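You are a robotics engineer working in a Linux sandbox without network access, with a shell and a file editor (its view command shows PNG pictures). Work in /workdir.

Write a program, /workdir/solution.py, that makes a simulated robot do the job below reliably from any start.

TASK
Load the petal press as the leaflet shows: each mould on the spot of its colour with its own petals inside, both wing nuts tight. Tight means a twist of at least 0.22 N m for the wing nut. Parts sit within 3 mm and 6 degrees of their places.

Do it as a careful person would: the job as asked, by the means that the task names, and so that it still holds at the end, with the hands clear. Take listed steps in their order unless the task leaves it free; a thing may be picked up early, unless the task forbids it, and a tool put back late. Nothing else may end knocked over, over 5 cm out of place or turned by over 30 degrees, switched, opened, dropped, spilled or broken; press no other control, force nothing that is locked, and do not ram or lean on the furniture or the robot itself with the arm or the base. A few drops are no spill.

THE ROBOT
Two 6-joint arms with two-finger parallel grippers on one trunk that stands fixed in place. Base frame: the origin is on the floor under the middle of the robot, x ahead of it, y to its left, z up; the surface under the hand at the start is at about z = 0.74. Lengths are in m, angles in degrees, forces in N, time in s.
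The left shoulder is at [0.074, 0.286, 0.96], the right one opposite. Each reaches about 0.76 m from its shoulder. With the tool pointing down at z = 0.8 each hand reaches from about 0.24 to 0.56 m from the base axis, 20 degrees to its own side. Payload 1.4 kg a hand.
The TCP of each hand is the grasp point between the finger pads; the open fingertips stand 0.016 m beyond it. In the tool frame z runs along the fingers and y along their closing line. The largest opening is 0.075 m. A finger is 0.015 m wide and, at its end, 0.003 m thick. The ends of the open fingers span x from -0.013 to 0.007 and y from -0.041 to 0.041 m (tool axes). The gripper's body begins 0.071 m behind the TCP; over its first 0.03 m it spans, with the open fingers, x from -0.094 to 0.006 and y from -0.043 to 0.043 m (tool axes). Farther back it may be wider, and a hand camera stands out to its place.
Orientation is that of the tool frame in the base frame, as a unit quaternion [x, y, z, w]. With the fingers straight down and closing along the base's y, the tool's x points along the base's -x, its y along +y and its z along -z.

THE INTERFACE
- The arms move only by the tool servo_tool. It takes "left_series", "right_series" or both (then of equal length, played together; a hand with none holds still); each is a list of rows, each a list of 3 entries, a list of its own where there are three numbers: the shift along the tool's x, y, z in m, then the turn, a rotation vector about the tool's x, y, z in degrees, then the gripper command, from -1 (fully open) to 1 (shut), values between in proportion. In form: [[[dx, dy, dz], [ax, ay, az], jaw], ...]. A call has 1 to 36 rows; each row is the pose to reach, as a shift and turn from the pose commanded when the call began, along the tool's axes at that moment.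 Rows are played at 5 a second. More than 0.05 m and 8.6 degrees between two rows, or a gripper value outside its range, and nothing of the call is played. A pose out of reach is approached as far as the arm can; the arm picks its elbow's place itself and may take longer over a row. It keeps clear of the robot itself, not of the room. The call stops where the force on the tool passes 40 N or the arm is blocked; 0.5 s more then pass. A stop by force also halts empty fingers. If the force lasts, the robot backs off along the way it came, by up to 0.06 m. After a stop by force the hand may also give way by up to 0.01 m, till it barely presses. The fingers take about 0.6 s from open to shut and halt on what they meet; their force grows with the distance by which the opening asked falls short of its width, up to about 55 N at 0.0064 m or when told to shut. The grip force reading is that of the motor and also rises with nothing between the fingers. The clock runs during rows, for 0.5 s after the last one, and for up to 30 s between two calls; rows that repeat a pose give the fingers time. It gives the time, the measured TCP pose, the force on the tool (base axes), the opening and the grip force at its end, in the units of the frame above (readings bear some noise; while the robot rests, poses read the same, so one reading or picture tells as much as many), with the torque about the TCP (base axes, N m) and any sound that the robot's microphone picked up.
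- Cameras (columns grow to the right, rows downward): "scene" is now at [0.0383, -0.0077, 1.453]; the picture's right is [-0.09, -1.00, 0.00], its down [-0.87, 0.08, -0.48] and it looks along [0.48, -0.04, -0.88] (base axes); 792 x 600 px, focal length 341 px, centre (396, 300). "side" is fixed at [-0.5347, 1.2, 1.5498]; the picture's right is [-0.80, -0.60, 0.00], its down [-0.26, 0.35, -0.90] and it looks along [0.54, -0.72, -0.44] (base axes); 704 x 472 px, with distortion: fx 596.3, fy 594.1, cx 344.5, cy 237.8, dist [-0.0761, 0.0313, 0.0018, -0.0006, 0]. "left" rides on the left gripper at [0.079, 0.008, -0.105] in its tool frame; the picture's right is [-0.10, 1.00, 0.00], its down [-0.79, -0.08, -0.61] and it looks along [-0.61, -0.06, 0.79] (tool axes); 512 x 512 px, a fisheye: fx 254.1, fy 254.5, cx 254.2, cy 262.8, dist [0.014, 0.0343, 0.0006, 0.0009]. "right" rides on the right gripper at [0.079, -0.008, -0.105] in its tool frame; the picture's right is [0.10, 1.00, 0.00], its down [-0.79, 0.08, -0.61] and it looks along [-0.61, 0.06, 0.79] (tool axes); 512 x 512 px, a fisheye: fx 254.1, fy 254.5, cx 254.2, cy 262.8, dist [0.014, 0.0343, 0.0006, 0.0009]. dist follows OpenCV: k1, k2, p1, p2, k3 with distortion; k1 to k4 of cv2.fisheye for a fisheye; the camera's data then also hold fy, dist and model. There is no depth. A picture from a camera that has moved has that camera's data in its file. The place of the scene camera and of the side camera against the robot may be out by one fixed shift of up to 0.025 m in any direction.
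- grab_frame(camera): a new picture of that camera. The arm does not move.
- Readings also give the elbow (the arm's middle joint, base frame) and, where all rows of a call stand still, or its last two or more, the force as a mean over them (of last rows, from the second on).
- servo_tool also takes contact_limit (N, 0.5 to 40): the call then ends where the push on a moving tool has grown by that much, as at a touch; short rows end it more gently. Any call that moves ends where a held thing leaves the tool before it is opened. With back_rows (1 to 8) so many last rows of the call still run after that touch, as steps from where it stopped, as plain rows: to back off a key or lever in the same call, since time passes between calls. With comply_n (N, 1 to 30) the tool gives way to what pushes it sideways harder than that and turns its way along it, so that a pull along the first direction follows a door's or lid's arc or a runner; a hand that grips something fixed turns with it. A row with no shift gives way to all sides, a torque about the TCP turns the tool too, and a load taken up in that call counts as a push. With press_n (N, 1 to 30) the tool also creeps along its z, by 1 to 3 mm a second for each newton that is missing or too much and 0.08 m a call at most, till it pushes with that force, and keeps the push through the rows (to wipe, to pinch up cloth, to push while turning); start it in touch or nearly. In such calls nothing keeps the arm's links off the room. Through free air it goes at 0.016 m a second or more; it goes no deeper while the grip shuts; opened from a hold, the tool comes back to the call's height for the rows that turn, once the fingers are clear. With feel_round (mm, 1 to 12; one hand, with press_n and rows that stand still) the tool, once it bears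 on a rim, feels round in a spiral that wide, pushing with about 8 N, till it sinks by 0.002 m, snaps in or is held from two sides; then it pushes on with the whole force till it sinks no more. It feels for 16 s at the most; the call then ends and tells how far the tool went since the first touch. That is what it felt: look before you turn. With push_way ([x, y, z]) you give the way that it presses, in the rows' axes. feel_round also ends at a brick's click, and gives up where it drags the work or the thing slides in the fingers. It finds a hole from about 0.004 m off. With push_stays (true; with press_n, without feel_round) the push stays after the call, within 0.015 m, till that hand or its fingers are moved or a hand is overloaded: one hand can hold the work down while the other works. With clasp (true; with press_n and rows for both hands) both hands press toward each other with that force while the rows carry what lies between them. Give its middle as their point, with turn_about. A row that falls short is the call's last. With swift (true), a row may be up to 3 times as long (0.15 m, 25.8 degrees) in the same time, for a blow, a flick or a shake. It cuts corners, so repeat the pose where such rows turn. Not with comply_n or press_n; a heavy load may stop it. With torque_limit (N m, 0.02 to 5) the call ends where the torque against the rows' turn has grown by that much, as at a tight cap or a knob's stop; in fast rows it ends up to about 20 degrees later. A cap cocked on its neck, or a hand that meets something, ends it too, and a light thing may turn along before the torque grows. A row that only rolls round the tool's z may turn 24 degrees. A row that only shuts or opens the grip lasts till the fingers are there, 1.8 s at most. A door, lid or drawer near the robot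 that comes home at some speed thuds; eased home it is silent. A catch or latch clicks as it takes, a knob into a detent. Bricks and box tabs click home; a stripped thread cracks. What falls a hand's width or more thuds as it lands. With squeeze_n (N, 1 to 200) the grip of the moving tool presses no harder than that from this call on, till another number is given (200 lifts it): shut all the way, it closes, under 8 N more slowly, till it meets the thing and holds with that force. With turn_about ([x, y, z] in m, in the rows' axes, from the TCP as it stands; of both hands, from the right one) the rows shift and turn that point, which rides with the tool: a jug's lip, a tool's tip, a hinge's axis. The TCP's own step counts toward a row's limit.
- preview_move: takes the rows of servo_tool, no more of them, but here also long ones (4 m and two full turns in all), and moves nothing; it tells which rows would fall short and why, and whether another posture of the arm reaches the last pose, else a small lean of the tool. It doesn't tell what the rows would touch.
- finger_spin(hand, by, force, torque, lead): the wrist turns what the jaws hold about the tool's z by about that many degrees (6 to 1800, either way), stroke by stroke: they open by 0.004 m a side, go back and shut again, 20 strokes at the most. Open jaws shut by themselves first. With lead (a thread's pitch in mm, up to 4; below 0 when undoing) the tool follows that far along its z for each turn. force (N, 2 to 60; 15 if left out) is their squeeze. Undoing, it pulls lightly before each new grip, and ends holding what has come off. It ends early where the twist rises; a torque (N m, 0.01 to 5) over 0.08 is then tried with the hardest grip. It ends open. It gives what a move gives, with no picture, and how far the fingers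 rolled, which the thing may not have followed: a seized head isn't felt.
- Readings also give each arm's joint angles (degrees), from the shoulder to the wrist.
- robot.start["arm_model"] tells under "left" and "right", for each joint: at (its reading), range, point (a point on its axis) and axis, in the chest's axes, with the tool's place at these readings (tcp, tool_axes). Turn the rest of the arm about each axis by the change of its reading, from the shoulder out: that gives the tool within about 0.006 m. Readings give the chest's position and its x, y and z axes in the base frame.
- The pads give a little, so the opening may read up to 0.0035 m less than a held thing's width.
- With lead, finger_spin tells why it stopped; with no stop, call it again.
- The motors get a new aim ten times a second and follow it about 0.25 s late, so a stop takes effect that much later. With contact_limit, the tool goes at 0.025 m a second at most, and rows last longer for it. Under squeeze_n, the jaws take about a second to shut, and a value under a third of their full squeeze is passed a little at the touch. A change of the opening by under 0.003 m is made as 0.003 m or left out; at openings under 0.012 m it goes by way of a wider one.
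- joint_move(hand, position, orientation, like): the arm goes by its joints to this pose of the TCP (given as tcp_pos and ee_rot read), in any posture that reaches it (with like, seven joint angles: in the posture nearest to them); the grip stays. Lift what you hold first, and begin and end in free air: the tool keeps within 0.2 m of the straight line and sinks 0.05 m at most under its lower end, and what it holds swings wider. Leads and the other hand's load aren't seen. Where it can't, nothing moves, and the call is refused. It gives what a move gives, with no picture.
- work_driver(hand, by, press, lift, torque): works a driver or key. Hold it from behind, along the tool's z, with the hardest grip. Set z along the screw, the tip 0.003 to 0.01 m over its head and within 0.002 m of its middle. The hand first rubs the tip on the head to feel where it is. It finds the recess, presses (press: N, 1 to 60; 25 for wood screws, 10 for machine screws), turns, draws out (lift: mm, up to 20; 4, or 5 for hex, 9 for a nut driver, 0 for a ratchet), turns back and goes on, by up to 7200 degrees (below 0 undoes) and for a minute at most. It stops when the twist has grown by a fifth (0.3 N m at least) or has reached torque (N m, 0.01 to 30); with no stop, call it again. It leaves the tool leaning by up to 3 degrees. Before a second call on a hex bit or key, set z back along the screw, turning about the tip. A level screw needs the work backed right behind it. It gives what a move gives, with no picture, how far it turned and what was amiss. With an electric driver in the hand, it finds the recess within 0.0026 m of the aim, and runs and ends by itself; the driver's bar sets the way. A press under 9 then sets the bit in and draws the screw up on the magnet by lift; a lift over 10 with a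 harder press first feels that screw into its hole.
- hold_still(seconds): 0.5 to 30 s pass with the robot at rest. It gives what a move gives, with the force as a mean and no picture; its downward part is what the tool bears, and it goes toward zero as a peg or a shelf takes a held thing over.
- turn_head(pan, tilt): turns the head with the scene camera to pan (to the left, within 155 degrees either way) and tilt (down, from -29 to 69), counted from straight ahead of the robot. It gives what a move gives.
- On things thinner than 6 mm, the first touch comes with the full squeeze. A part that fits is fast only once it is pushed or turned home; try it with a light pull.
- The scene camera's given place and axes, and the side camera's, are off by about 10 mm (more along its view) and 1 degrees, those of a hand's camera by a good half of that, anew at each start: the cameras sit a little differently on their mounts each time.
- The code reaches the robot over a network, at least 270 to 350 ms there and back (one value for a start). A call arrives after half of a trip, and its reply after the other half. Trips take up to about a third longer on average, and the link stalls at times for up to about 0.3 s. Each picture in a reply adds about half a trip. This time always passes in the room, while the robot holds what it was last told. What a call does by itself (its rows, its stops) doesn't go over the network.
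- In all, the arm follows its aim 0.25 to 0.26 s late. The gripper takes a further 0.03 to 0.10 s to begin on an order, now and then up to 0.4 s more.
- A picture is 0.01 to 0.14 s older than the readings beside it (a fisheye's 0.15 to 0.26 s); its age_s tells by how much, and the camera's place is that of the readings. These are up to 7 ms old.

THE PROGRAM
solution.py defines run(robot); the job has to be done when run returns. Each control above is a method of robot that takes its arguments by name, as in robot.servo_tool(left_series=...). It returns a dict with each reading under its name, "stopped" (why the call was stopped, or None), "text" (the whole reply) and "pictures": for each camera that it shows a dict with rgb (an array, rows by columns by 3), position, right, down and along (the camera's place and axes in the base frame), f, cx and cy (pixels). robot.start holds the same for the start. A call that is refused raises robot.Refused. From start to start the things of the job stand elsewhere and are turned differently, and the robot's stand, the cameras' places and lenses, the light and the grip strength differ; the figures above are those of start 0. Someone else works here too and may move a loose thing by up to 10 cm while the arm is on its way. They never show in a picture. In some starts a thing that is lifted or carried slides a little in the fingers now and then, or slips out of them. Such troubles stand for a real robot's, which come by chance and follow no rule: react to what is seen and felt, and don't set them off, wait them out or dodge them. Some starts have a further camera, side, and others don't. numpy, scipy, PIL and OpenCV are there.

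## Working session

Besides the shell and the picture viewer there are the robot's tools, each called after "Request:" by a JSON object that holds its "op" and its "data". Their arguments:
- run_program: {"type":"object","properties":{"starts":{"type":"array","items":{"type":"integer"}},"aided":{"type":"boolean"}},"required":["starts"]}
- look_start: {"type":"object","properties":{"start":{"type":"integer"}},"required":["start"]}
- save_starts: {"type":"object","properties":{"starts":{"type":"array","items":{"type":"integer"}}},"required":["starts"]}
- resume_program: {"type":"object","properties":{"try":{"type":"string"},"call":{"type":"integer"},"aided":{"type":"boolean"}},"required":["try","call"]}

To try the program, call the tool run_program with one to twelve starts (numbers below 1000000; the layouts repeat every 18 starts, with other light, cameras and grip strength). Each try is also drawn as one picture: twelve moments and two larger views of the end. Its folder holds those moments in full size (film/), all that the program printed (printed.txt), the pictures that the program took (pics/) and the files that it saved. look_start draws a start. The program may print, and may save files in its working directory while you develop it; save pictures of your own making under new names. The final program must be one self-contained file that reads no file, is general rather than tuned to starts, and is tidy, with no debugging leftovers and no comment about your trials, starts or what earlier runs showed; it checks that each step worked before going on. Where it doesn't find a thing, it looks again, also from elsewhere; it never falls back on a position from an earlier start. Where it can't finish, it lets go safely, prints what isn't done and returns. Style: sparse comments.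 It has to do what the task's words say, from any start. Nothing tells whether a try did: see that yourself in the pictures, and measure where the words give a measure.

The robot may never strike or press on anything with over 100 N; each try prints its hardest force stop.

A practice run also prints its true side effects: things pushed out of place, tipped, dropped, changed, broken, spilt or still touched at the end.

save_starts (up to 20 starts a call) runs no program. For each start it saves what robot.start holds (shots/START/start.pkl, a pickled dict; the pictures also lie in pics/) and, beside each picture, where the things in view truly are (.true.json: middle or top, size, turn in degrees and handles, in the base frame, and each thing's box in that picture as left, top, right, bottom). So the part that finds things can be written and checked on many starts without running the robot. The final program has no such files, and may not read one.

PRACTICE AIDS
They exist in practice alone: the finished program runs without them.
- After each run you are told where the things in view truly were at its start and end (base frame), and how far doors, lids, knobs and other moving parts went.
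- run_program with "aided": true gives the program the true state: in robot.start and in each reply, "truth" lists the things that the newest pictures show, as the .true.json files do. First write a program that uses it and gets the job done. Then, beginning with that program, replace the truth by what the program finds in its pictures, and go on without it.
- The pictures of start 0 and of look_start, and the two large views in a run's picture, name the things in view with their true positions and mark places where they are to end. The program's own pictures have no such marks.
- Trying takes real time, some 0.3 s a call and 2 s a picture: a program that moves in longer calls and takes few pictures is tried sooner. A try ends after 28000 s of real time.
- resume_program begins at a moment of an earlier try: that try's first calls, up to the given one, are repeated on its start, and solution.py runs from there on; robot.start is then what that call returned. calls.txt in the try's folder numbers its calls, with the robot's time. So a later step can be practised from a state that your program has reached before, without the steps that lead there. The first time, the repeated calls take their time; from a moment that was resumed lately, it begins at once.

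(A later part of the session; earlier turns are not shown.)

```bash
cd /workdir && cat src/plan.py src/job.py
```

```text
# ---------------------------------------------------------------- choosing grips and ways

# Height of the fingertips over a part's foot, and how far above its seat the part starts to engage, in mm.
TIP_HEIGHT = {"lower": 7.0, "petal": 3.0, "lid": 4.0, "sleeve": 20.0, "bar": 3.5, "washer": 1.0, "nut": 2.0}
ENTRY = {"lower": 5.0, "petal": 3.0, "lid": 7.5, "sleeve": 68.6, "bar": 34.6, "washer": 20.6, "nut": 0.0}
ROUND = ("sleeve", "washer")
LEANS = np.radians([-40, -30, -20, -10, 0, 8, 16, 23, 30, 36, 42, 48])


class Grip:
    """The tool's pose on a part: the fingers close level, and lean about their closing line."""

    def __init__(self, body, x, y, turn, width, lean, cost):
        half, tip = (FRONT - BACK) / 2, TIP_HEIGHT[body.kind]
        overlap = HEIGHT[body.kind] - tip
        R = rot_axis(1, -lean) @ DOWN
        along = np.clip(2 * half * math.sin(lean) / overlap, -1, 1) * (half - 2.5)
        G = pose(R, -R @ ((FRONT + BACK) / 2 + along, 0, TIP - overlap / 3) * MM)
        G[2, 3] += tip * MM - apply(G, np.array([(FRONT, 0, TIP), (BACK, 0, TIP)]) * MM)[:, 2].min()
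        self.pose = flat(x * MM, y * MM, 0, turn) @ G
        self.width, self.lean, self.cost = width * MM, lean, cost


def grips(body):
    quarter = math.pi / 2
    if body.kind in ROUND:
        holds = [(0, 0, 0, 18 if body.kind == "sleeve" else 23.5, 0)]
    elif body.kind == "nut":
        holds = [(0, 0, 0, 16, 0)]
    elif body.kind == "bar":
        holds = [(x, 0, 0, 32, abs(x + 15) / 40) for x in (0, -20, -45)]
    else:
        outline = PETALS[body.paint] if body.kind == "petal" else MOULD
        width, length = np.ptp(outline, axis=0)
        waist = outline[outline[:, 0].argmax(), 1] if body.kind == "petal" else -2
        holds = [(0, 0, k * quarter, length, 0) for k in (0, 2)] + [(0, waist, k * quarter, width, 0.7) for k in (1, 3)]
    return [Grip(body, *hold[:4], lean, hold[4]) for hold in holds for lean in LEANS]


def twins(body, T, seated=False):
    """The poses that look the same, or serve the same on the press."""
    count = 24 if body.kind in ROUND or (seated and body.kind == "nut") else 2 if body.kind in ("bar", "nut") else 1
    return T @ pose(rot_axis(2, np.arange(count) * 2 * math.pi / count))


def hand_points():
    """Balls that cover the hand: centres, radii and the finger that each rides on."""
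    rows = [(*p, 0.05 * d, side) for side in (1, -1) for d in (0, 4, 9, 16, 27, 42, 60, 80)
            for p in finger_section(d, side, 0, 3 + d // 16)[0 if d in (0, 27) else 3 + d // 16:]]
    rows += [(*p, 11, 0) for p in grid(np.linspace(-86, 0, 6), np.linspace(-38, 38, 5), [-78])]
    rows += [(*p, 11, 0) for p in grid((-86, 0), (-45, 45), [-105])]
    rows += [(*p, 8, 0) for p in at(circle(34, -44, 0, 6), -190)]
    rows += [(*p, 14, 0) for p in grid((70, 92), (-16, 0, 16), (-120, -100))]
    rows = np.array(rows, float)
    return rows[:, :3] * MM, rows[:, 3] * MM, rows[:, 4]


class Room:
    """Distances to everything but one part; the hand comes straight down, so only the gap sideways counts."""
    POINTS, RADII, SIDES = hand_points()
    AMPLE = 15 * MM

    def __init__(self, bench, without=None):
        self.bench, self.blocks = bench, []
        for b in (*bench.parts, bench.board):
            for _, corners, _ in b.shape.solids if b.known and b is not without else ():
                P = apply(b.pose(), corners)
                self.blocks.append((P[:, :2].min(0), P.max(0), ConvexHull(P[:, :2]).equations))

    def gaps(self, P, radii):
        mapped = self.bench.on_map(P)
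        gap = np.minimum.reduce([self.bench.from_tall[cell_of(mapped)] + 0.3 * (P[..., 2] - TABLE) - 3 * MM,
                                 self.bench.wall - mapped[..., 0], P[..., 0] - 0.14])
        low = P[..., 2] - radii
        gap[low < TABLE] = -1
        least, most = P.reshape(-1, 3).min(0) - 0.03, P.reshape(-1, 3).max(0) + 0.03
        for lo, hi, sides in self.blocks:
            if (hi > least).all() and (lo < most[:2]).all():
                near = (low < hi[2]) & (abs(P[..., :2] - (lo + hi[:2]) / 2) < (hi[:2] - lo) / 2 + 0.03).all(-1)
                gap[near] = np.minimum(gap[near], (P[near][:, :2] @ sides[:, :2].T + sides[:, 2]).max(-1))
        return np.minimum((gap - radii).min(-1), self.AMPLE)

    def hand(self, T, opening):
        P = self.POINTS + np.multiply.outer(np.zeros(len(T)) + opening, self.SIDES)[..., None] * (0, 0.5, 0)
        return self.gaps(P @ np.swapaxes(T[:, :3, :3], 1, 2) + T[:, None, :3, 3], self.RADII)

    def part(self, body, T):
        P = body.shape.rows[::4, :3]
        return self.gaps(P @ np.swapaxes(T[:, :3, :3], 1, 2) + T[:, None, :3, 3] + 0.2 * MM * UP, 0.0)


class Move:
    def __init__(self, arm, grip, start, end, cost):
        self.arm, self.grip, self.start, self.end, self.cost = arm, grip, start, end, cost
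        self.final = True


class Planner:
    DETOUR = 3.0

    def __init__(self, bench, body):
        self.bench, self.body, self.room, self.grips = bench, body, Room(bench, body), grips(body)
        self.G = np.array([g.pose for g in self.grips])
        self.widths, self.leans = np.array([(g.width, g.lean) for g in self.grips]).T

    def costs(self, arm, poses, seating=False, check=True):
        """The cost of each grip (columns) on the part at each pose (rows)."""
        T = poses[:, None] @ self.G
        rise = (ENTRY[self.body.kind] * seating + 6) * MM
        margin = np.minimum(arm.solve(T)[1], arm.solve(shifted(T, rise * UP))[1])
        lean = np.where(self.leans > 0, self.leans, -0.8 * self.leans) / DEG
        cost = (lean / (20 if seating else 30)) ** 2 + (5 * DEG / np.maximum(margin, DEG)) ** 2
        cost = cost + (seating * np.array([g.cost for g in self.grips]))
        cost[margin < 2.5 * DEG] = np.inf
        i, k = np.nonzero(cost < np.inf)
        if check and len(i):
            gap = self.room.hand(T[i, k], self.widths[k] + (3 if seating else 9) * MM) / MM + 1.5 * seating
            cost[i, k] += np.where(gap > 0.5, 6 / (1.5 + np.maximum(gap, 0)), np.inf)
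        return cost

    def spots(self):
        """Free level places on the table, for a change of grip or of hand."""
        P = grid(np.arange(0.24, 0.56, 0.02), np.arange(-0.4, 0.41, 0.02), [TABLE + 0.5 * MM])
        reach = min(norm(self.body.shape.corners[:, :2]).max(), 0.035)
        free = self.bench.from_edge[cell_of(self.bench.on_map(P))] > reach + 8 * MM
        P = P[free & (self.room.gaps(P[:, None] + at(np.r_[circle(reach), circle(reach / 2)], 0), 0.0) > 4 * MM)]
        turns = rot_axis(2, np.arange(12) * math.pi / 6)
        return pose(turns, P[:, None] * (1, 1, 0) + TABLE * UP)

    def plan(self, seat):
        arms = self.bench.arms
        starts, ends = twins(self.body, self.body.pose()), twins(self.body, seat, True)
        picks = np.array([self.costs(arm, starts) for arm in arms])
        places = np.array([self.costs(arm, ends, True) for arm in arms])
        total = picks.min(1) + places.min(1)
        a, k = np.unravel_index(total.argmin(), total.shape)
        best = Move(arms[a], self.grips[k], starts[picks[a, :, k].argmin()], ends[places[a, :, k].argmin()], total.min())
        if best.cost > picks.min() + places.min() + self.DETOUR + 1:
            best = self.detour(starts, picks, places, best)
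        return best

    def detour(self, starts, picks, places, best):
        arms, spots = self.bench.arms, self.spots()
        if not len(spots):
            return best
        rough = np.array([self.costs(arm, spots.reshape(-1, 4, 4), check=False) for arm in arms])
        put, take = ((rough + c.min(1)[:, None]).min((0, 2)).reshape(-1, 12) for c in (picks, places))
        alike = min(12, len(starts))
        take = np.tile(take.reshape(len(spots), alike, -1).min(1), alike)
        hope = (put + take).ravel() + self.DETOUR
        for n in np.argsort(hope)[:60:3]:
            T = spots.reshape(-1, 4, 4)[n]
            if hope[n] + 1 >= best.cost:
                break
            if self.room.part(self.body, T[None])[0] < 4 * MM:
                continue
            put = picks.min(1) + [self.costs(arm, T[None])[0] for arm in arms]
            take = places.min(1) + [self.costs(arm, twins(self.body, T)).min(0) for arm in arms]
            if put.min() + take.min() + self.DETOUR < best.cost:
                a, k = np.unravel_index(put.argmin(), put.shape)
                best = Move(arms[a], self.grips[k], starts[picks[a, :, k].argmin()], T, put.min() + take.min() + self.DETOUR)
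                best.final = False
        return best


# ---------------------------------------------------------------- picking and placing

SEAT = {"lower": 0.0, "petal": 12.5, "lid": 19.5, "sleeve": 0.0, "bar": 34.0, "washer": 48.0, "nut": STUD_TOP - PLATE}
SQUEEZE = {"petal": 6, "lower": 30, "lid": 30}


def raised(T, height):
    return shifted(T, height * UP)


class Job:
    def __init__(self, robot):
        self.robot, self.bench = robot, Bench(robot)
        self.seats = {}

    # ------------------------------------------------------------ moving about

    def park(self, arm):
        if not arm.parked:
            T = arm.pose()
            arm.play(self.upright(arm, T, max(T[2, 3], 0.9)) + [arm.rest])
            arm.parked = True

    def upright(self, arm, T, z):
        n = int(abs(z - T[2, 3]) / 0.025) + 1
        return [arm.near(raised(T, h)) for h in np.linspace(0, z - T[2, 3], n + 1)[1:]]

    def route(self, arm, T):
        """Up, across as low as is safe, and down."""
        for other in self.bench.arms:
            if other is not arm:
                self.park(other)
        if arm.parked:
            high = raised(T, max(0.0, 0.92 - T[2, 3]))
            gate = arm.near(shifted(high, (min(0.0, 0.34 - T[0, 3]), 0, 0)))
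            return [gate, arm.near(high)] + self.upright(arm, high, T[2, 3])
        start, q0, q1 = arm.pose(), arm.q, arm.near(T)
        n = int(max(norm(T[:3, 3] - start[:3, 3]) / 0.035, norm(untwist(inv(start) @ T)[3:]) / 0.13, abs(q1 - q0)[5] / 0.2)) + 1
        line = np.array([pose(arm.pose(q=q0 + s * (q1 - q0))[:3, :3], start[:3, 3] + s * (T - start)[:3, 3])
                         for s in np.linspace(0, 1, 2 * n + 1)])
        room, body = Room(self.bench, arm.holding), arm.holding
        ends = room.hand(line[[0, -1]], arm.opening).min()
        for level in np.arange(min(start[2, 3], T[2, 3]), 0.95, 0.008):
            line[:, 2, 3] = np.maximum(line[:, 2, 3], level)
            low = raised(line[1:-1], -0.02)
            if room.hand(low, arm.opening).min() > min(0.012, ends - 0.008) and (
                    body is None or room.part(body, low @ body.local).min() > 0.012):
                break
        path = self.upright(arm, start, line[0, 2, 3]) * bool(line[0, 2, 3] > start[2, 3] + MM)
        path += [arm.near(P) for P in line[2::2]]
        return path + self.upright(arm, raised(T, line[-1, 2, 3] - T[2, 3]), T[2, 3])

    def ease(self, arm, T, rows, **options):
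        """A slow straight move with the joints rocking, so that they do not trail."""
        start = arm.pose()
        x = untwist(inv(start) @ T)
        path = [arm.near(start @ twist(x * k / rows), 0.0) + 2.3 * (-1) ** (rows - k) * arm.FRICTION for k in range(1, rows)]
        arm.settle(path, arm.near(T, 0.0), **options)

    # ------------------------------------------------------------ one part

    def pick(self, body, move):
        arm, grip, bench = move.arm, move.grip, self.bench
        body.local = body.local @ inv(body.pose()) @ move.start
        T = move.start @ grip.pose
        path = self.route(arm, raised(T, 0.04))
        arm.opening = min(arm.WIDE, grip.width + 0.03)
        arm.settle(path[:-1], path[-1])
        bench.look(arm)
        if body.missed():
            body.known = False
            raise Trouble(body.name + " is not where it was")
        change = untwist(inv(move.start) @ body.pose())
        if norm(change[:3]) > 8 * MM or norm(change[3:]) > 8 * DEG:
            raise Trouble(body.name + " lies differently")
        T = body.pose() @ grip.pose
        spare = np.arange(3, 11) * MM
        gaps = Room(bench, body).hand(np.array([T] * len(spare)), grip.width + 2 * spare)
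        arm.opening = min(arm.WIDE, grip.width + 2 * spare[np.minimum(gaps, spare).argmax()])
        self.ease(arm, T, 6)
        for attempt in range(3):
            bench.look(arm)
            T = body.pose() @ grip.pose
            off = untwist(inv(arm.pose()) @ T)
            note("pick", body.name, "off", off[:3] / MM, off[3:] / DEG, "support", round(body.support, 2))
            if body.missed():
                self.rise(arm, 0.04)
                body.known = False
                raise Trouble(body.name + " is not where it was")
            if attempt == 2 or (abs(off) < sigmas(1.5, 1.0, 2, 2)).all():
                break
            self.ease(arm, T, 1)
        arm.play([(arm.goal, 0.0)], squeeze_n=SQUEEZE.get(body.kind, 200))
        note("width", arm.width / MM, grip.width / MM, arm.reply[arm.name + "_grip_force"])
        if not -5 * MM < arm.width - grip.width < 2.5 * MM:
            arm.play([(arm.goal, min(arm.WIDE, grip.width + 0.01))])
            self.rise(arm, 0.04)
            body.sure = False
            raise Trouble("the grip on %s failed" % body.name)
        off[[1, 3] + [5] * (body.kind not in ("petal", "nut"))] = 0
        body.put(arm.pose() @ twist(off) @ inv(grip.pose), sigmas(0.8, 0.5, 1.5, 0.01 if body.kind in ROUND else 2.5), arm)
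        arm.holding = body
        self.rise(arm, 0.03)

    def rise(self, arm, height):
        T = arm.pose()
        self.ease(arm, raised(T, height), int(height / 0.008) + 2, shake=False)

    def hover(self, arm, body, seat, height):
        return raised(seat(), height * MM) @ inv(body.local)

    def misfit(self, body, seat):
        """How far the worst point of a part is from lying straight over its seat, and its height over it."""
        D = inv(seat()) @ body.pose()
        P = np.zeros((1, 3)) if body.kind in (*ROUND, "nut") else body.shape.corners[body.shape.corners[:, 2] == 0]
        return norm((apply(D, P) - P)[:, :2]).max() / MM, D[2, 3] / MM

    def watch(self, arm, body, seat):
        self.bench.look(arm)
        x = untwist(inv(seat()) @ body.pose())
        note("held", body.name, x[:3] / MM, x[3:] / DEG, "support", round(body.support, 2), "in hand", body.local[:3, 3] / MM)
        if body.missed():
            raise Trouble(body.name + " is not seen in the hand")

    def place(self, body, move):
        arm, bench = move.arm, self.bench
        where = inv(bench.base.pose()) @ move.end

        def seat():
            return bench.base.pose() @ where

        entry = ENTRY[body.kind] * move.final
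        path = self.route(arm, self.hover(arm, body, seat, entry + 10))
        arm.settle(path[:-1], path[-1])
        bench.world.loosen(body.at, sigmas(0.3, 0.2, 1, 0.01 if body.kind in ROUND else 1))
        self.watch(arm, body, seat)
        for attempt in range(4 * move.final):
            self.ease(arm, self.hover(arm, body, seat, entry + 3), 1)
            self.watch(arm, body, seat)
            if self.misfit(body, seat)[0] < 0.8:
                break
        if body.kind == "nut" and move.final:
            return self.start_nut(arm, body, seat)
        if entry > 12:
            self.ease(arm, self.hover(arm, body, seat, entry - 7), 8, free=False)
            note("entered", self.misfit(body, seat), entry - 7)
            self.wiggle(arm, body, seat, entry - 7)
        self.ease(arm, self.hover(arm, body, seat, -2), 8, free=False)
        note("down", self.misfit(body, seat))
        if move.final:
            self.wiggle(arm, body, seat, -1)
            self.watch(arm, body, seat)
        self.release(arm, body, bench.base if move.final else None, seat)
        self.rise(arm, 0.03)
        bench.look(arm)
        x = untwist(inv(seat()) @ body.pose())
        note("RESULT", body.name, move.final, x[:3] / MM, x[3:] / DEG, "support", round(body.support, 2))
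        if body.missed():
            body.known = False
            raise Trouble(body.name + " is not where it was put")

    def wiggle(self, arm, body, seat, height):
        for radius in (2 * MM, 4 * MM):
            if self.misfit(body, seat)[1] < height + 3:
                return
            T = self.hover(arm, body, seat, height - 2)
            turns = np.arange(24) * 0.55
            path = [arm.near(shifted(T, radius * np.array([math.cos(a), math.sin(a), 0])), 0.0) + 2.3 * (-1) ** k * arm.FRICTION
                    for k, a in enumerate(turns)]
            arm.settle(path, arm.near(T, 0.0), free=False)
            note("wiggled", radius, self.misfit(body, seat))
            self.watch(arm, body, seat)

    def release(self, arm, body, parent, seat):
        T = body.pose()
        spare = np.array([1.8, 3, 4.5, 6]) * MM
        gaps = Room(self.bench, body).hand(np.array([arm.pose()] * len(spare)), arm.width + 2 * spare)
        arm.holding = None
        arm.play([(arm.q - arm.bias, arm.width + 2 * spare[np.minimum(gaps, spare).argmax()])] * 3)
        level = flat(T[0, 3], T[1, 3], seat()[2, 3], yaw_of(T))
        yaw = 0.01 if body.kind in ROUND else 0.08 / body.shape.radius
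        body.put(level, sigmas(1.5, 1.5, 2, yaw) if parent else sigmas(2, 0.05, 0.05, yaw), parent)

    def seat_of(self, body):
        bench, y = self.bench, 0.0
        if body.kind == "bar":
            x = 0.0
        elif body.kind in (*ROUND, "nut"):
            x = STUD * self.seats[body]
        else:
            x = PITCH * (list(PAIRS.values() if body.kind == "petal" else PAIRS).index(body.paint) - 1.5)
            y = HOLLOW.get(body.paint, 0.0)
        return bench.base.pose() @ flat(x * MM, y * MM, (PLATE + SEAT[body.kind]) * MM)

    def mount(self, body):
        for attempt in range(6):
            try:
                if not body.known:
                    self.survey()
                if not body.known:
                    continue
                move = Planner(self.bench, body).plan(self.seat_of(body))
                note("PLAN", body.name, move.arm.name, round(move.grip.lean / DEG), move.grip.width, round(move.cost, 1), move.final, show(move.start), show(move.end))
                if move.cost == np.inf:
                    return False
                self.pick(body, move)
                self.place(body, move)
                if move.final:
                    return True
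            except Trouble as trouble:
                print(trouble)
                self.recover()
        return False

    def recover(self):
        for arm in self.bench.arms:
            if arm.holding:
                arm.holding.known, arm.holding = False, None
                arm.play([(arm.goal, arm.WIDE)])
            if arm.adrift:
                arm.anchor(arm.near(raised(arm.pose(), 0.05)))

    def survey(self):
        for arm in self.bench.arms:
            self.park(arm)
        self.bench.survey()

    def prepare(self):
        bench = self.bench
        for arm in bench.arms:
            arm.anchor(arm.rest)
            arm.parked = True
        self.robot.turn_head(pan=0, tilt=58)
        self.survey()
        for arm in bench.arms[::-1]:
            side, (x, y, _) = arm.chain.side, bench.base.pose()[:3, 3]
            for dy, z, yaw, opening in ((0.15, 0.92, 0.0, 0.075), (0.25, 0.88, 0.9, 0.0), (0.12, 0.87, -1.3, 0.04)):
                T = pose(rot_axis(2, yaw * side) @ DOWN, (x - 0.07, y + dy * side + 0.04, z))
                path = self.route(arm, T)
                arm.opening = opening
                arm.settle(path[:-1], path[-1])
                bench.look(arm)

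    def work(self):
        bench = self.bench
        self.prepare()
        for group in stages(bench):
            if len(group) == 2:
                order = sorted(group, key=lambda b: (inv(bench.base.pose()) @ b.pose())[0, 3])
                self.seats.update(zip(order, (-1, 1)))
            for body in group:
                self.mount(body)
        self.survey()


def stages(bench):
    return bench.lowers, bench.petals, bench.lids, bench.sleeves, [bench.bar], bench.washers


def run(robot):
    Job(robot).work()
```

```bash
cd /workdir && cat src/find.py src/bench.py src/snap.py src/devhead.py src/devtail.py dev.py
```

```text
# ---------------------------------------------------------------- finding parts anywhere on the table

CELL = 2 * MM
CORNER = np.array([0.12, -0.78])
CELLS = (330, 730)


def cell_of(P):
    index = np.clip(np.rint((P[..., :2] - CORNER) / CELL).astype(int), 0, np.array(CELLS) - 1)
    return index[..., 0], index[..., 1]


def hue(colour):
    c = np.log(np.asarray(colour, np.float32) + 8)
    return c[..., 0] - c[..., 1], c[..., 1] - c[..., 2], c[..., 0] * 0.4 + c[..., 1] * 0.6


def disc(radius):
    return cv2.getStructuringElement(cv2.MORPH_ELLIPSE, (2 * round(radius / CELL) + 1,) * 2)


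def opened(mask, radius):
    return cv2.morphologyEx(mask.astype(np.uint8), cv2.MORPH_OPEN, disc(radius)) > 0


def distance_from(mask):
    return cv2.distanceTransform((~mask).astype(np.uint8), cv2.DIST_L2, 5) * CELL


def probes(body):
    """Groups of (points on the part in mm, paint, weight) that tell it from its surroundings; the first is central."""
    centre, paint = np.zeros((1, 2)), body.paint
    rim = np.r_[MOULD, (MOULD + np.roll(MOULD, 1, 0)) / 2]
    if body.kind == "base":
        spots = [(centre + (PITCH * (k - 1.5), 0), colour, 0.2) for k, colour in enumerate(PAIRS)]
        return [(centre, paint, 0.0), (grid((-136, -110, -50, 0, 50, 110, 136), (-35, 35)), paint, 1), *spots]
    if body.kind == "bar":
        return [(centre + (STUD, 0), "hole", 0.5), (centre - (STUD, 0), "hole", 0.5),
                (grid((-136, -110, -70, -25, 25, 70, 110, 136), (-8, 8)), "wood", 1)]
    if body.kind == "lid":
        return [(centre, paint, -0.3), (rim * 0.75, paint, 1), (rim * 1.4, paint, -0.7), (centre, PAIRS[paint], 0.3)]
    if body.kind == "lower":
        return [(centre, paint, 0.1), (rim * 0.75, paint, 1), (rim * 1.4, paint, -0.7),
                (circle(4, 0, 3, 4), PAIRS[paint], -1)]
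    if body.kind == "petal":
        return [(centre, paint, 0.1), (PETALS[paint] * 0.8, paint, 1), (PETALS[paint] * 1.5, paint, -0.7)]
    inside, outside = {"sleeve": (5, 27), "washer": (8, 19), "nut": (6, 27)}[body.kind]
    return [(centre, paint, 0.0), (circle(inside, n=8), paint, 1), (circle(outside, n=12), paint, -1),
            (circle(outside, n=12), "wood", 0.3)]


class Top:
    """A picture laid flat on the table."""
    LEVEL = TABLE + 12 * MM

    def __init__(self, view):
        self.view, self.eye, self.maps = view, view.pose[:3, 3].copy(), {}
        P = at(grid(*map(np.arange, CELLS)) * CELL + CORNER, self.LEVEL).reshape(*CELLS, 3)
        uv = view.lens.project(apply(inv(view.pose), P).astype(np.float32))
        self.shown = view.lens.shows(uv)
        self.hue = hue(sample(view.image, uv))

    def like(self, paint):
        if paint not in self.maps:
            light = self.hue[2]
            if paint == "hole":
                ring = disc(10 * MM) - np.pad(disc(8 * MM), 1)
                value = cv2.dilate(np.clip((cv2.erode(light, ring) - light) / 0.7, 0, 1), disc(6 * MM))
            elif paint == "black":
                value = np.clip((math.log(105) - light) / 0.3, 0, 1) * (1 - self.like("brass") * (light > math.log(70)))
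            else:
                wanted, wood = hue(PAINTS[paint]), hue(PAINTS["wood"])
                apart = math.hypot(wanted[0] - wood[0], wanted[1] - wood[1])
                off = np.hypot(self.hue[0] - wanted[0], self.hue[1] - wanted[1]) / max(0.16, 0.45 * apart)
                dim = (light - wanted[2]) / (0.75 if paint == "brass" else 0.55)
                value = 1 / (1 + np.square(np.square(off)) + np.square(np.square(dim)))
            self.maps[paint] = (value * self.shown).astype(np.float32)
        return self.maps[paint]

    def moved(self, P, z):
        """Points slid along their lines of sight to a height."""
        return self.eye + (P - self.eye) * (z - self.eye[2]) / (P[..., 2:] - self.eye[2])

    def covered(self, things):
        mask = np.zeros(CELLS, np.uint8)
        for shape, T in things:
            for _, corners, _ in shape.solids:
                outline = np.stack(cell_of(self.moved(apply(T, corners), self.LEVEL))[::-1], -1)
                cv2.fillConvexPoly(mask, cv2.convexHull(outline.astype(np.int32)), 1)
        return mask > 0

    def guesses(self, body, area, count):
        groups = probes(body)
        first = cv2.blur(self.like(groups[0][1]), ({"bar": 11, "lid": 19}.get(body.kind, 7),) * 2) * area
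        if body.kind == "bar":
            first *= first >= cv2.dilate(first, disc(10 * MM))
        else:
            first[1::2] = first[:, 1::2] = 0
        seeds = np.argwhere(first > 0.25)
        turns = {"base": 120, "bar": 360, "lid": 12, "lower": 12, "petal": 24}.get(body.kind, 1)
        yaws = np.arange(turns) * 2 * math.pi / turns
        R = rot_axis(2, yaws)[:, :2, :2]
        pad = 140
        flat_seeds = (seeds + pad) @ (CELLS[1] + 2 * pad, 1)
        score = np.zeros((len(seeds), turns), np.float32)
        for points, paint, weight in groups:
            like = np.pad(self.like(paint), pad).ravel()
            for p in (points - groups[0][0]) * MM / CELL:
                offset = np.rint(R @ p).astype(int) @ (CELLS[1] + 2 * pad, 1)
                score += weight / len(points) * like[flat_seeds[:, None] + offset]
        found = []
        while len(found) < count and score.size and score.max() > 0.25:
            i, k = np.unravel_index(score.argmax(), score.shape)
            xy = seeds[i] * CELL + CORNER - R[k] @ groups[0][0][0] * MM
            found.append((score[i, k] / sum(max(g[2], 0) for g in groups), np.r_[xy, self.LEVEL], yaws[k]))
            score[norm(seeds - seeds[i]) * CELL < 24 * MM] = 0
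        return [f for f in found if f[0] > found[0][0] - 0.3]

    def find(self, body, area, others, floors=(TABLE,)):
        """The best match of a part as (score, pose)."""
        best = (0.0, None)
        for colour, P, yaw in self.guesses(body, area & ~self.covered(others), 4):
            for floor in floors:
                x, y, _ = self.moved(P, floor + HEIGHT[body.kind] * MM * (0.5 if body.kind == "sleeve" else 0.8))
                fit, T = best_turn(self.view, body, flat(x, y, floor, yaw), others)
                best = max(best, (0.7 * fit + 0.3 * colour, T), key=lambda b: b[0])
        return best


def snap(view, shape, T, others, reach, swing):
    """Slides and turns a level part until its edges meet the picture's."""
    pixel = norm(view.pose[:3, 3] - T[:3, 3]) / view.lens.f[0]
    score = 0.0
    for step in (max(1.6 * pixel, reach / 4), 0.6 * pixel):
        edges = view.edges([(shape, T)], others, np.clip(shape.radius / pixel / 9, 1, 10))
        if len(edges) < 10:
            return 0.0, T
        turn = max(step / shape.radius, swing / 4)
        trials = grid(span(reach, step), span(reach, step), [0], [0], [0], span(swing, turn))
        fits = view.sweep(edges, [T], T[:3, 3], trials, max(1.2, 0.9 * step / pixel))
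        score, x = fits.max(), trials[fits.argmax()]
        T = pose(rot(x[3:]) @ T[:3, :3], T[:3, 3] + x[:3])
        reach, swing = step, min(swing, turn)
    return score, T


def best_turn(view, body, T, others):
    turns, swing = {"base": (1, 3), "bar": (1, 1.5), "lid": (8, 22), "lower": (8, 22), "petal": (6, 25),
                    "nut": (6, 15)}.get(body.kind, (1, 0))
    period = math.pi if body.kind == "nut" else 2 * math.pi
    return max((snap(view, body.shape, T @ flat(0, 0, 0, period * k / turns), others, 7 * MM, swing * DEG)
                for k in range(turns)), key=lambda s: s[0])


# ---------------------------------------------------------------- looking

class Bench:
    def __init__(self, robot):
        self.robot, self.world = robot, World()
        self.arms = [Arm(self.world, robot, name) for name in ("left", "right")]
        self.head = Body(self.world, "head camera")
        self.parts = []
        self.base = self.add("base", "base", base_shape(), "slate")
        self.lids = [self.add(c + " lid", "lid", lid_shape(c), c) for c in PAIRS]
        self.lowers = [self.add(c + " lower mould", "lower", lower_shape(c), c) for c in PAIRS]
        self.bar = self.add("clamp bar", "bar", bar_shape(), "beech")
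        self.petals = [self.add(c + " petals", "petal", petal_shape(c), c) for c in PAIRS.values()]
        self.sleeves, self.washers, self.nuts = (
            [self.add("%s %d" % (kind, i), kind, shape, paint) for i in (1, 2)] for kind, shape, paint in (
                ("sleeve", ring_shape(9, HEIGHT["sleeve"], "black").done(), "black"),
                ("washer", ring_shape(11.6, HEIGHT["washer"], "steel").done(), "steel"),
                ("nut", nut_shape(), "brass")))
        self.board = Body(self.world, "petal board", "board", board_shape())
        self.table = self.from_edge = self.from_tall = None

    def add(self, name, kind, shape, paint):
        self.parts.append(Body(self.world, name, kind, shape, paint))
        return self.parts[-1]

    def things(self, without=()):
        return [(b.shape, b.pose()) for b in self.parts if b.known and b not in without]

    def picture(self, camera):
        return View(self.robot.grab_frame(camera=camera)["pictures"][camera])

    def map_table(self, top):
        _, label, stats, _ = cv2.connectedComponentsWithStats(opened(top.like("wood") > 0.6, 4 * MM).astype(np.uint8))
        wood = label == 1 + stats[1:, cv2.CC_STAT_AREA].argmax()
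        self.table = distance_from(distance_from(wood) > 0.065) > 0.062

    def map_clutter(self, top):
        ours = top.covered([(b.shape, b.pose()) for b in (*self.parts, self.board) if b.known])
        clutter = (top.like("wood") < 0.5) & (distance_from(ours) > 6 * MM)
        pale = (top.hue[2] > math.log(110)) & (top.hue[0] < 0.2) & (top.hue[1] < 0.3)
        self.from_edge = distance_from(opened(clutter, 4 * MM))
        tall = np.maximum.accumulate(opened(clutter & pale, 8 * MM) & (np.arange(CELLS[0]) > 80)[:, None])
        self.from_tall = distance_from(tall) - np.cumsum(tall, 0) * CELL
        ends = np.where(self.table, np.arange(CELLS[0])[:, None], 0).max(0)[100:-100]
        self.wall = CORNER[0] + np.percentile(ends, 80) * CELL + 10 * MM

    def on_map(self, P):
        """Where the table below these points lay in the head's first picture."""
        P = apply(self.mapped @ inv(self.head.pose()), P * (1, 1, 0) + TABLE * UP) - self.mapped[:3, 3]
        return self.mapped[:3, 3] + P * (Top.LEVEL - self.mapped[2, 3]) / P[..., 2:]

    def seek(self, top, body, least):
        floors = (TABLE + 16 * MM,) if body.kind == "petal" and not self.board.known else (TABLE,)
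        score, T = top.find(body, self.table, self.things([body]), floors)
        note("seek", body.name, round(score, 2), None if T is None else show(T))
        if score > least:
            body.put(T, sigmas(2, 0.05, 0.05, 0.05 if body.kind in ("sleeve", "washer") else 0.2 / body.shape.radius))
            body.sure = False
        return score > least

    def survey(self):
        """Looks over the whole table with the head; the arms have to be out of the way."""
        view = self.picture("scene")
        if self.head.known:
            self.track(view, self.head, [], [])
            for b in self.parts:
                b.known &= not (b.missed() and b.parent is None)
        else:
            self.head.put(view.pose, sigmas(0.01, 0.01, 0.001, 0.001))
        top = Top(view)
        first = self.table is None
        if first:
            self.map_table(top)
        for b in self.parts:
            if not b.known:
                self.seek(top, b, 0.55)
        self.track(view, self.head, [], [])
        if first:
            self.place_board()
            self.map_clutter(top)
            self.doubt_head()

    def place_board(self):
        stacks = [(b.pose(), x) for b, x in zip(self.petals, (-26, 78, -78, 26)) if b.known]
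        if len(stacks) > 1:
            way, centre = np.polyfit([x * MM for _, x in stacks], [T[:2, 3] for T, _ in stacks], 1)
            self.board.put(flat(*centre, TABLE, math.atan2(way[1], way[0])), sigmas(1.5, 0.05, 0.05, 1))

    def doubt_head(self):
        """All that the head has found shares the error of the head camera's place."""
        eye, own = self.head.pose()[:3, 3], self.head.link()[:, self.head.at]
        F = np.zeros((len(self.world.P), 6))
        F[self.head.at] = np.eye(6)
        for b in (*self.parts, self.board):
            if b.known:
                T = b.pose()
                shift, sight = lever(own, eye, T[:3, 3])[:3], T[:3, 3] - eye
                F[b.at[:3]] = T[:3, :3].T @ (shift - np.outer(sight / sight[2], shift[2]))
                F[b.at[5]] = own[5]
        self.world.P += F * sigmas(14, 18, 0.9, 0.9) ** 2 @ F.T
        self.mapped = self.head.pose()

    def track(self, view, camera, fingers, screens, held=None):
        """Updates the world from one picture and tells whether the picture agreed with it."""
        eye = camera.pose()[:3, 3]
        scale = {b: view.lens.f[0] / norm(b.pose()[:3, 3] - eye) for b in self.parts if b.known}
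        bodies = [b for b in scale if camera is self.head or scale[b] > 550]
        fixed = [b for b in bodies if b is not held]
        match = Match(self.world, view, camera, bodies, screens)
        if fingers:
            match.search(fingers, 3)
        if fixed:
            match.search(fixed, 8)
            match.fit(fixed + fingers, 7, (4, 3, 2.5, 2, 1.6, 1.3))
        for b in bodies:
            doubt = np.sqrt(self.world.P[b.at, b.at]) * np.repeat((1, b.shape.radius), 3)
            if not b.sure and scale[b] > 900 and self.in_view(view, b, screens) > 0.9:
                view.pose = camera.pose(match.x)
                others = [(o.shape, o.pose(match.x)) for o in bodies if o is not b]
                fit, T = best_turn(view, b, b.pose(match.x), others + [(s, n.pose(match.x)) for s, n in screens])
                if fit > 0.55:
                    b.local, b.sure = T @ inv(twist(match.x[b.at])), scale[b] > 1300
            elif doubt.max() * scale[b] > 1:
                match.search([b], 3, rounds=3)
        agreed = match.fit(bodies + fingers, 4 if view.lens.k is not None else 2)
        if any(b.missed() for b in bodies):
            agreed = match.fit([b for b in bodies + fingers if not b.missed()])
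        note("track", camera.name, round(agreed, 2), "missed:", [(b.name, int(b.seen), round(float(b.support), 2)) for b in bodies if b.missed()])
        self.world.absorb(match.x, match.P)
        view.pose = camera.pose()
        for b in fixed:
            self.world.loosen(b.at, sigmas(0.08, 0.005, 0.005, 0.003 / b.shape.radius))
        record(self, view, screens)
        return agreed > 0.5

    def in_view(self, view, body, screens):
        """The share of a part that is in the picture and not behind the hand."""
        P = apply(body.pose(), body.shape.rows[::5, :3])
        free = view.lens.shows(view.pixels(P))
        if screens:
            free &= cast(view.pose[:3, 3], P, [(s, node.pose()) for s, node in screens])[0] > 1
        return free.mean()

    def look(self, arm):
        view = self.picture(arm.name)
        self.track(view, arm.camera, [] if arm.holding else arm.fingers, arm.screens, arm.holding)
        return view

import pickle, time, traceback
np.set_printoptions(precision=1,suppress=True,linewidth=200)
def show(T): return '(%.1f %.1f %.1f y%.1f t%.1f)'%(T[0,3]/MM,T[1,3]/MM,(T[2,3]-TABLE*(T[2,3]>.5))/MM,yaw_of(T)/DEG,tilt_of(T)/DEG)
def snapshot(B):
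    N=B.world.nodes
    def enc(v): return ('node',N.index(v)) if isinstance(v,(Body,Arm)) else v
    skip=('world','shape','robot','chain','fingers','screens','at')
    return dict(P=B.world.P,nodes=[{k:enc(v) for k,v in n.__dict__.items() if k not in skip and not(k=='reply' and v.get('pictures'))} for n in N])
def restore(B,S,maps):
    N=B.world.nodes;B.world.P=S['P'].copy();B.__dict__.update(maps)
    for n,d in zip(N,S['nodes']):
        for k,v in d.items(): setattr(n,k,N[v[1]] if isinstance(v,tuple) and v and isinstance(v[0],str) and v[0]=='node' else v.copy() if isinstance(v,np.ndarray) else v)
def readlog(f):
    L=[]
    with open(f,'rb') as h:
        while True:
            try: L.append(pickle.load(h))
            except Exception: return L
import os
os.environ['OPENBLAS_NUM_THREADS']='1'

cv2.setNumThreads(0)
class Logged:
    def __init__(s,r): s.r=r;s.start=r.start;s.Refused=r.Refused;s.n=0;s.t=0;s.f=open('log.pkl','wb');s.txt=open('notes.txt','w');s.bench=None;s.maps=False;s.put(dict(call='start',reply=dict(r.start)))
    def put(s,e): pickle.dump(dict(e,n=s.n),s.f);s.f.flush()
    def __getattr__(s,name):
        def call(**k):
            B=s.bench;st=pickle.dumps(snapshot(B))
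            if not s.maps and hasattr(B,'mapped'): s.maps=True;s.put(dict(call='maps',maps={a:getattr(B,a) for a in('table','from_edge','from_tall','wall','mapped')}))
            try: r=getattr(s.r,name)(**k)
            except s.Refused as e: note('REFUSED',name,e);raise
            s.n+=1;s.t=r.get('t',s.t);e=dict(r)
            e['pictures']={c:dict(p,rgb=cv2.imencode('.png',p['rgb'],[cv2.IMWRITE_PNG_COMPRESSION,1])[1]) for c,p in (r.get('pictures') or {}).items()}
            s.put(dict(call=name,args=k,reply=e,state=st))
            extra=[l for l in r['text'].split('\n') if not l.startswith(('t:','left_','right_','chest','head pan','left joints allow','right joints allow'))]
            if extra and name!='grab_frame': note('TEXT',name,extra)
            return r
        return call
LOG=None
def note(*a): print('%d t%.0f'%(LOG.n,LOG.t),*[round(float(x),2) if isinstance(x,(float,np.floating)) else np.array(x) if isinstance(x,tuple) else x for x in a],file=LOG.txt,flush=True)
def record(*a): pass
import builtins
def print(*a,**k):
    if 'file' in k: builtins.print(*a,**k)
    else: note('PRINT',*a)
def run(robot):
    global LOG
    LOG=Logged(robot);t0=time.time();job=Job(LOG);LOG.bench=job.bench
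    try: main(job)
    except Exception: note(traceback.format_exc());builtins.print(traceback.format_exc()[-600:])
    builtins.print('real',round(time.time()-t0),'cpu',round(time.process_time()),'calls',LOG.n)
def main(job): job.work()
import pickle,glob,sys,json,time,os
os.environ['OPENBLAS_NUM_THREADS']='1'
for _f in [f for f in('kin','cam','shape','view','parts','world','find','arm','bench','plan','job') if os.path.exists(f'/workdir/src/{f}.py')]: exec(compile(open(f'/workdir/src/{_f}.py').read(),_f,'exec'))
from mont import mont
np.set_printoptions(precision=2,suppress=True,linewidth=200)
def T_of(r,h): return pose(Rotation.from_quat(r[h+'_ee_rot']).as_matrix(), r[h+'_tcp_pos'])
def draw(v,things,others=(),s=3,crop=None,spacing=3,gamma=0.8):
    e=v.edges(things,others,spacing);P,uv,n,J=v.place(e,[T for _,T in things])
    m=cv2.resize((255*np.clip(v.image[...,::-1]/255,0,1)**gamma).astype('uint8'),None,fx=s,fy=s,interpolation=cv2.INTER_CUBIC)
    if len(e):
      w,st=v.peaks(e,uv,n,3);ok=((abs(w)<1)*st).max(1)>0.3
      for p,o in zip((uv+.5)*s-.5,ok): cv2.circle(m,(int(p[0]*16),int(p[1]*16)),14,(0,255,0) if o else (0,0,255),-1,cv2.LINE_AA,4)
    if crop: m=m[crop[1]*s:crop[3]*s,crop[0]*s:crop[2]*s]
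    return m
from scipy.spatial import cKDTree
def dshape(build,p,h=0.02):
    s0=build(p);D=[]
    for k in range(len(p)):
        q=np.array(p,float);q[k]+=h;s=build(q)
        key=lambda r:np.c_[r[:,:3],0.01*(r[:,6:9]+r[:,12:15])]
        j=cKDTree(key(s.rows)).query(key(s0.rows))[1];d=s.rows[j,:3]-s0.rows[:,:3];t=s.rows[j,3:6]
        d-=t*(d*t).sum(1)[:,None];d[norm(d)>h*MM*80]=0;D.append(d/h)
    return s0,cKDTree(s0.rows[:,:3]),np.stack(D,-1)
def linear(v,e,poses,win=0.8):
    P,uv,n,J=v.place(e,poses);wh,st=v.peaks(e,uv,n,2*win+1.5)
    like=st*np.exp(-.5*(wh/win)**2);tot=like.sum(1)+1e-9
    return P,np.einsum('ni,nij->nj',n,J),(like*wh).sum(1)/tot,e.weight*tot/(tot+.25),uv,n
def note(*a): print(*a)
def show(T): return '(%.1f %.1f %.1f y%.1f t%.1f)'%(T[0,3]/MM,T[1,3]/MM,(T[2,3]-TABLE*(T[2,3]>.5))/MM,yaw_of(T)/DEG,tilt_of(T)/DEG)
def record(*a): pass
```

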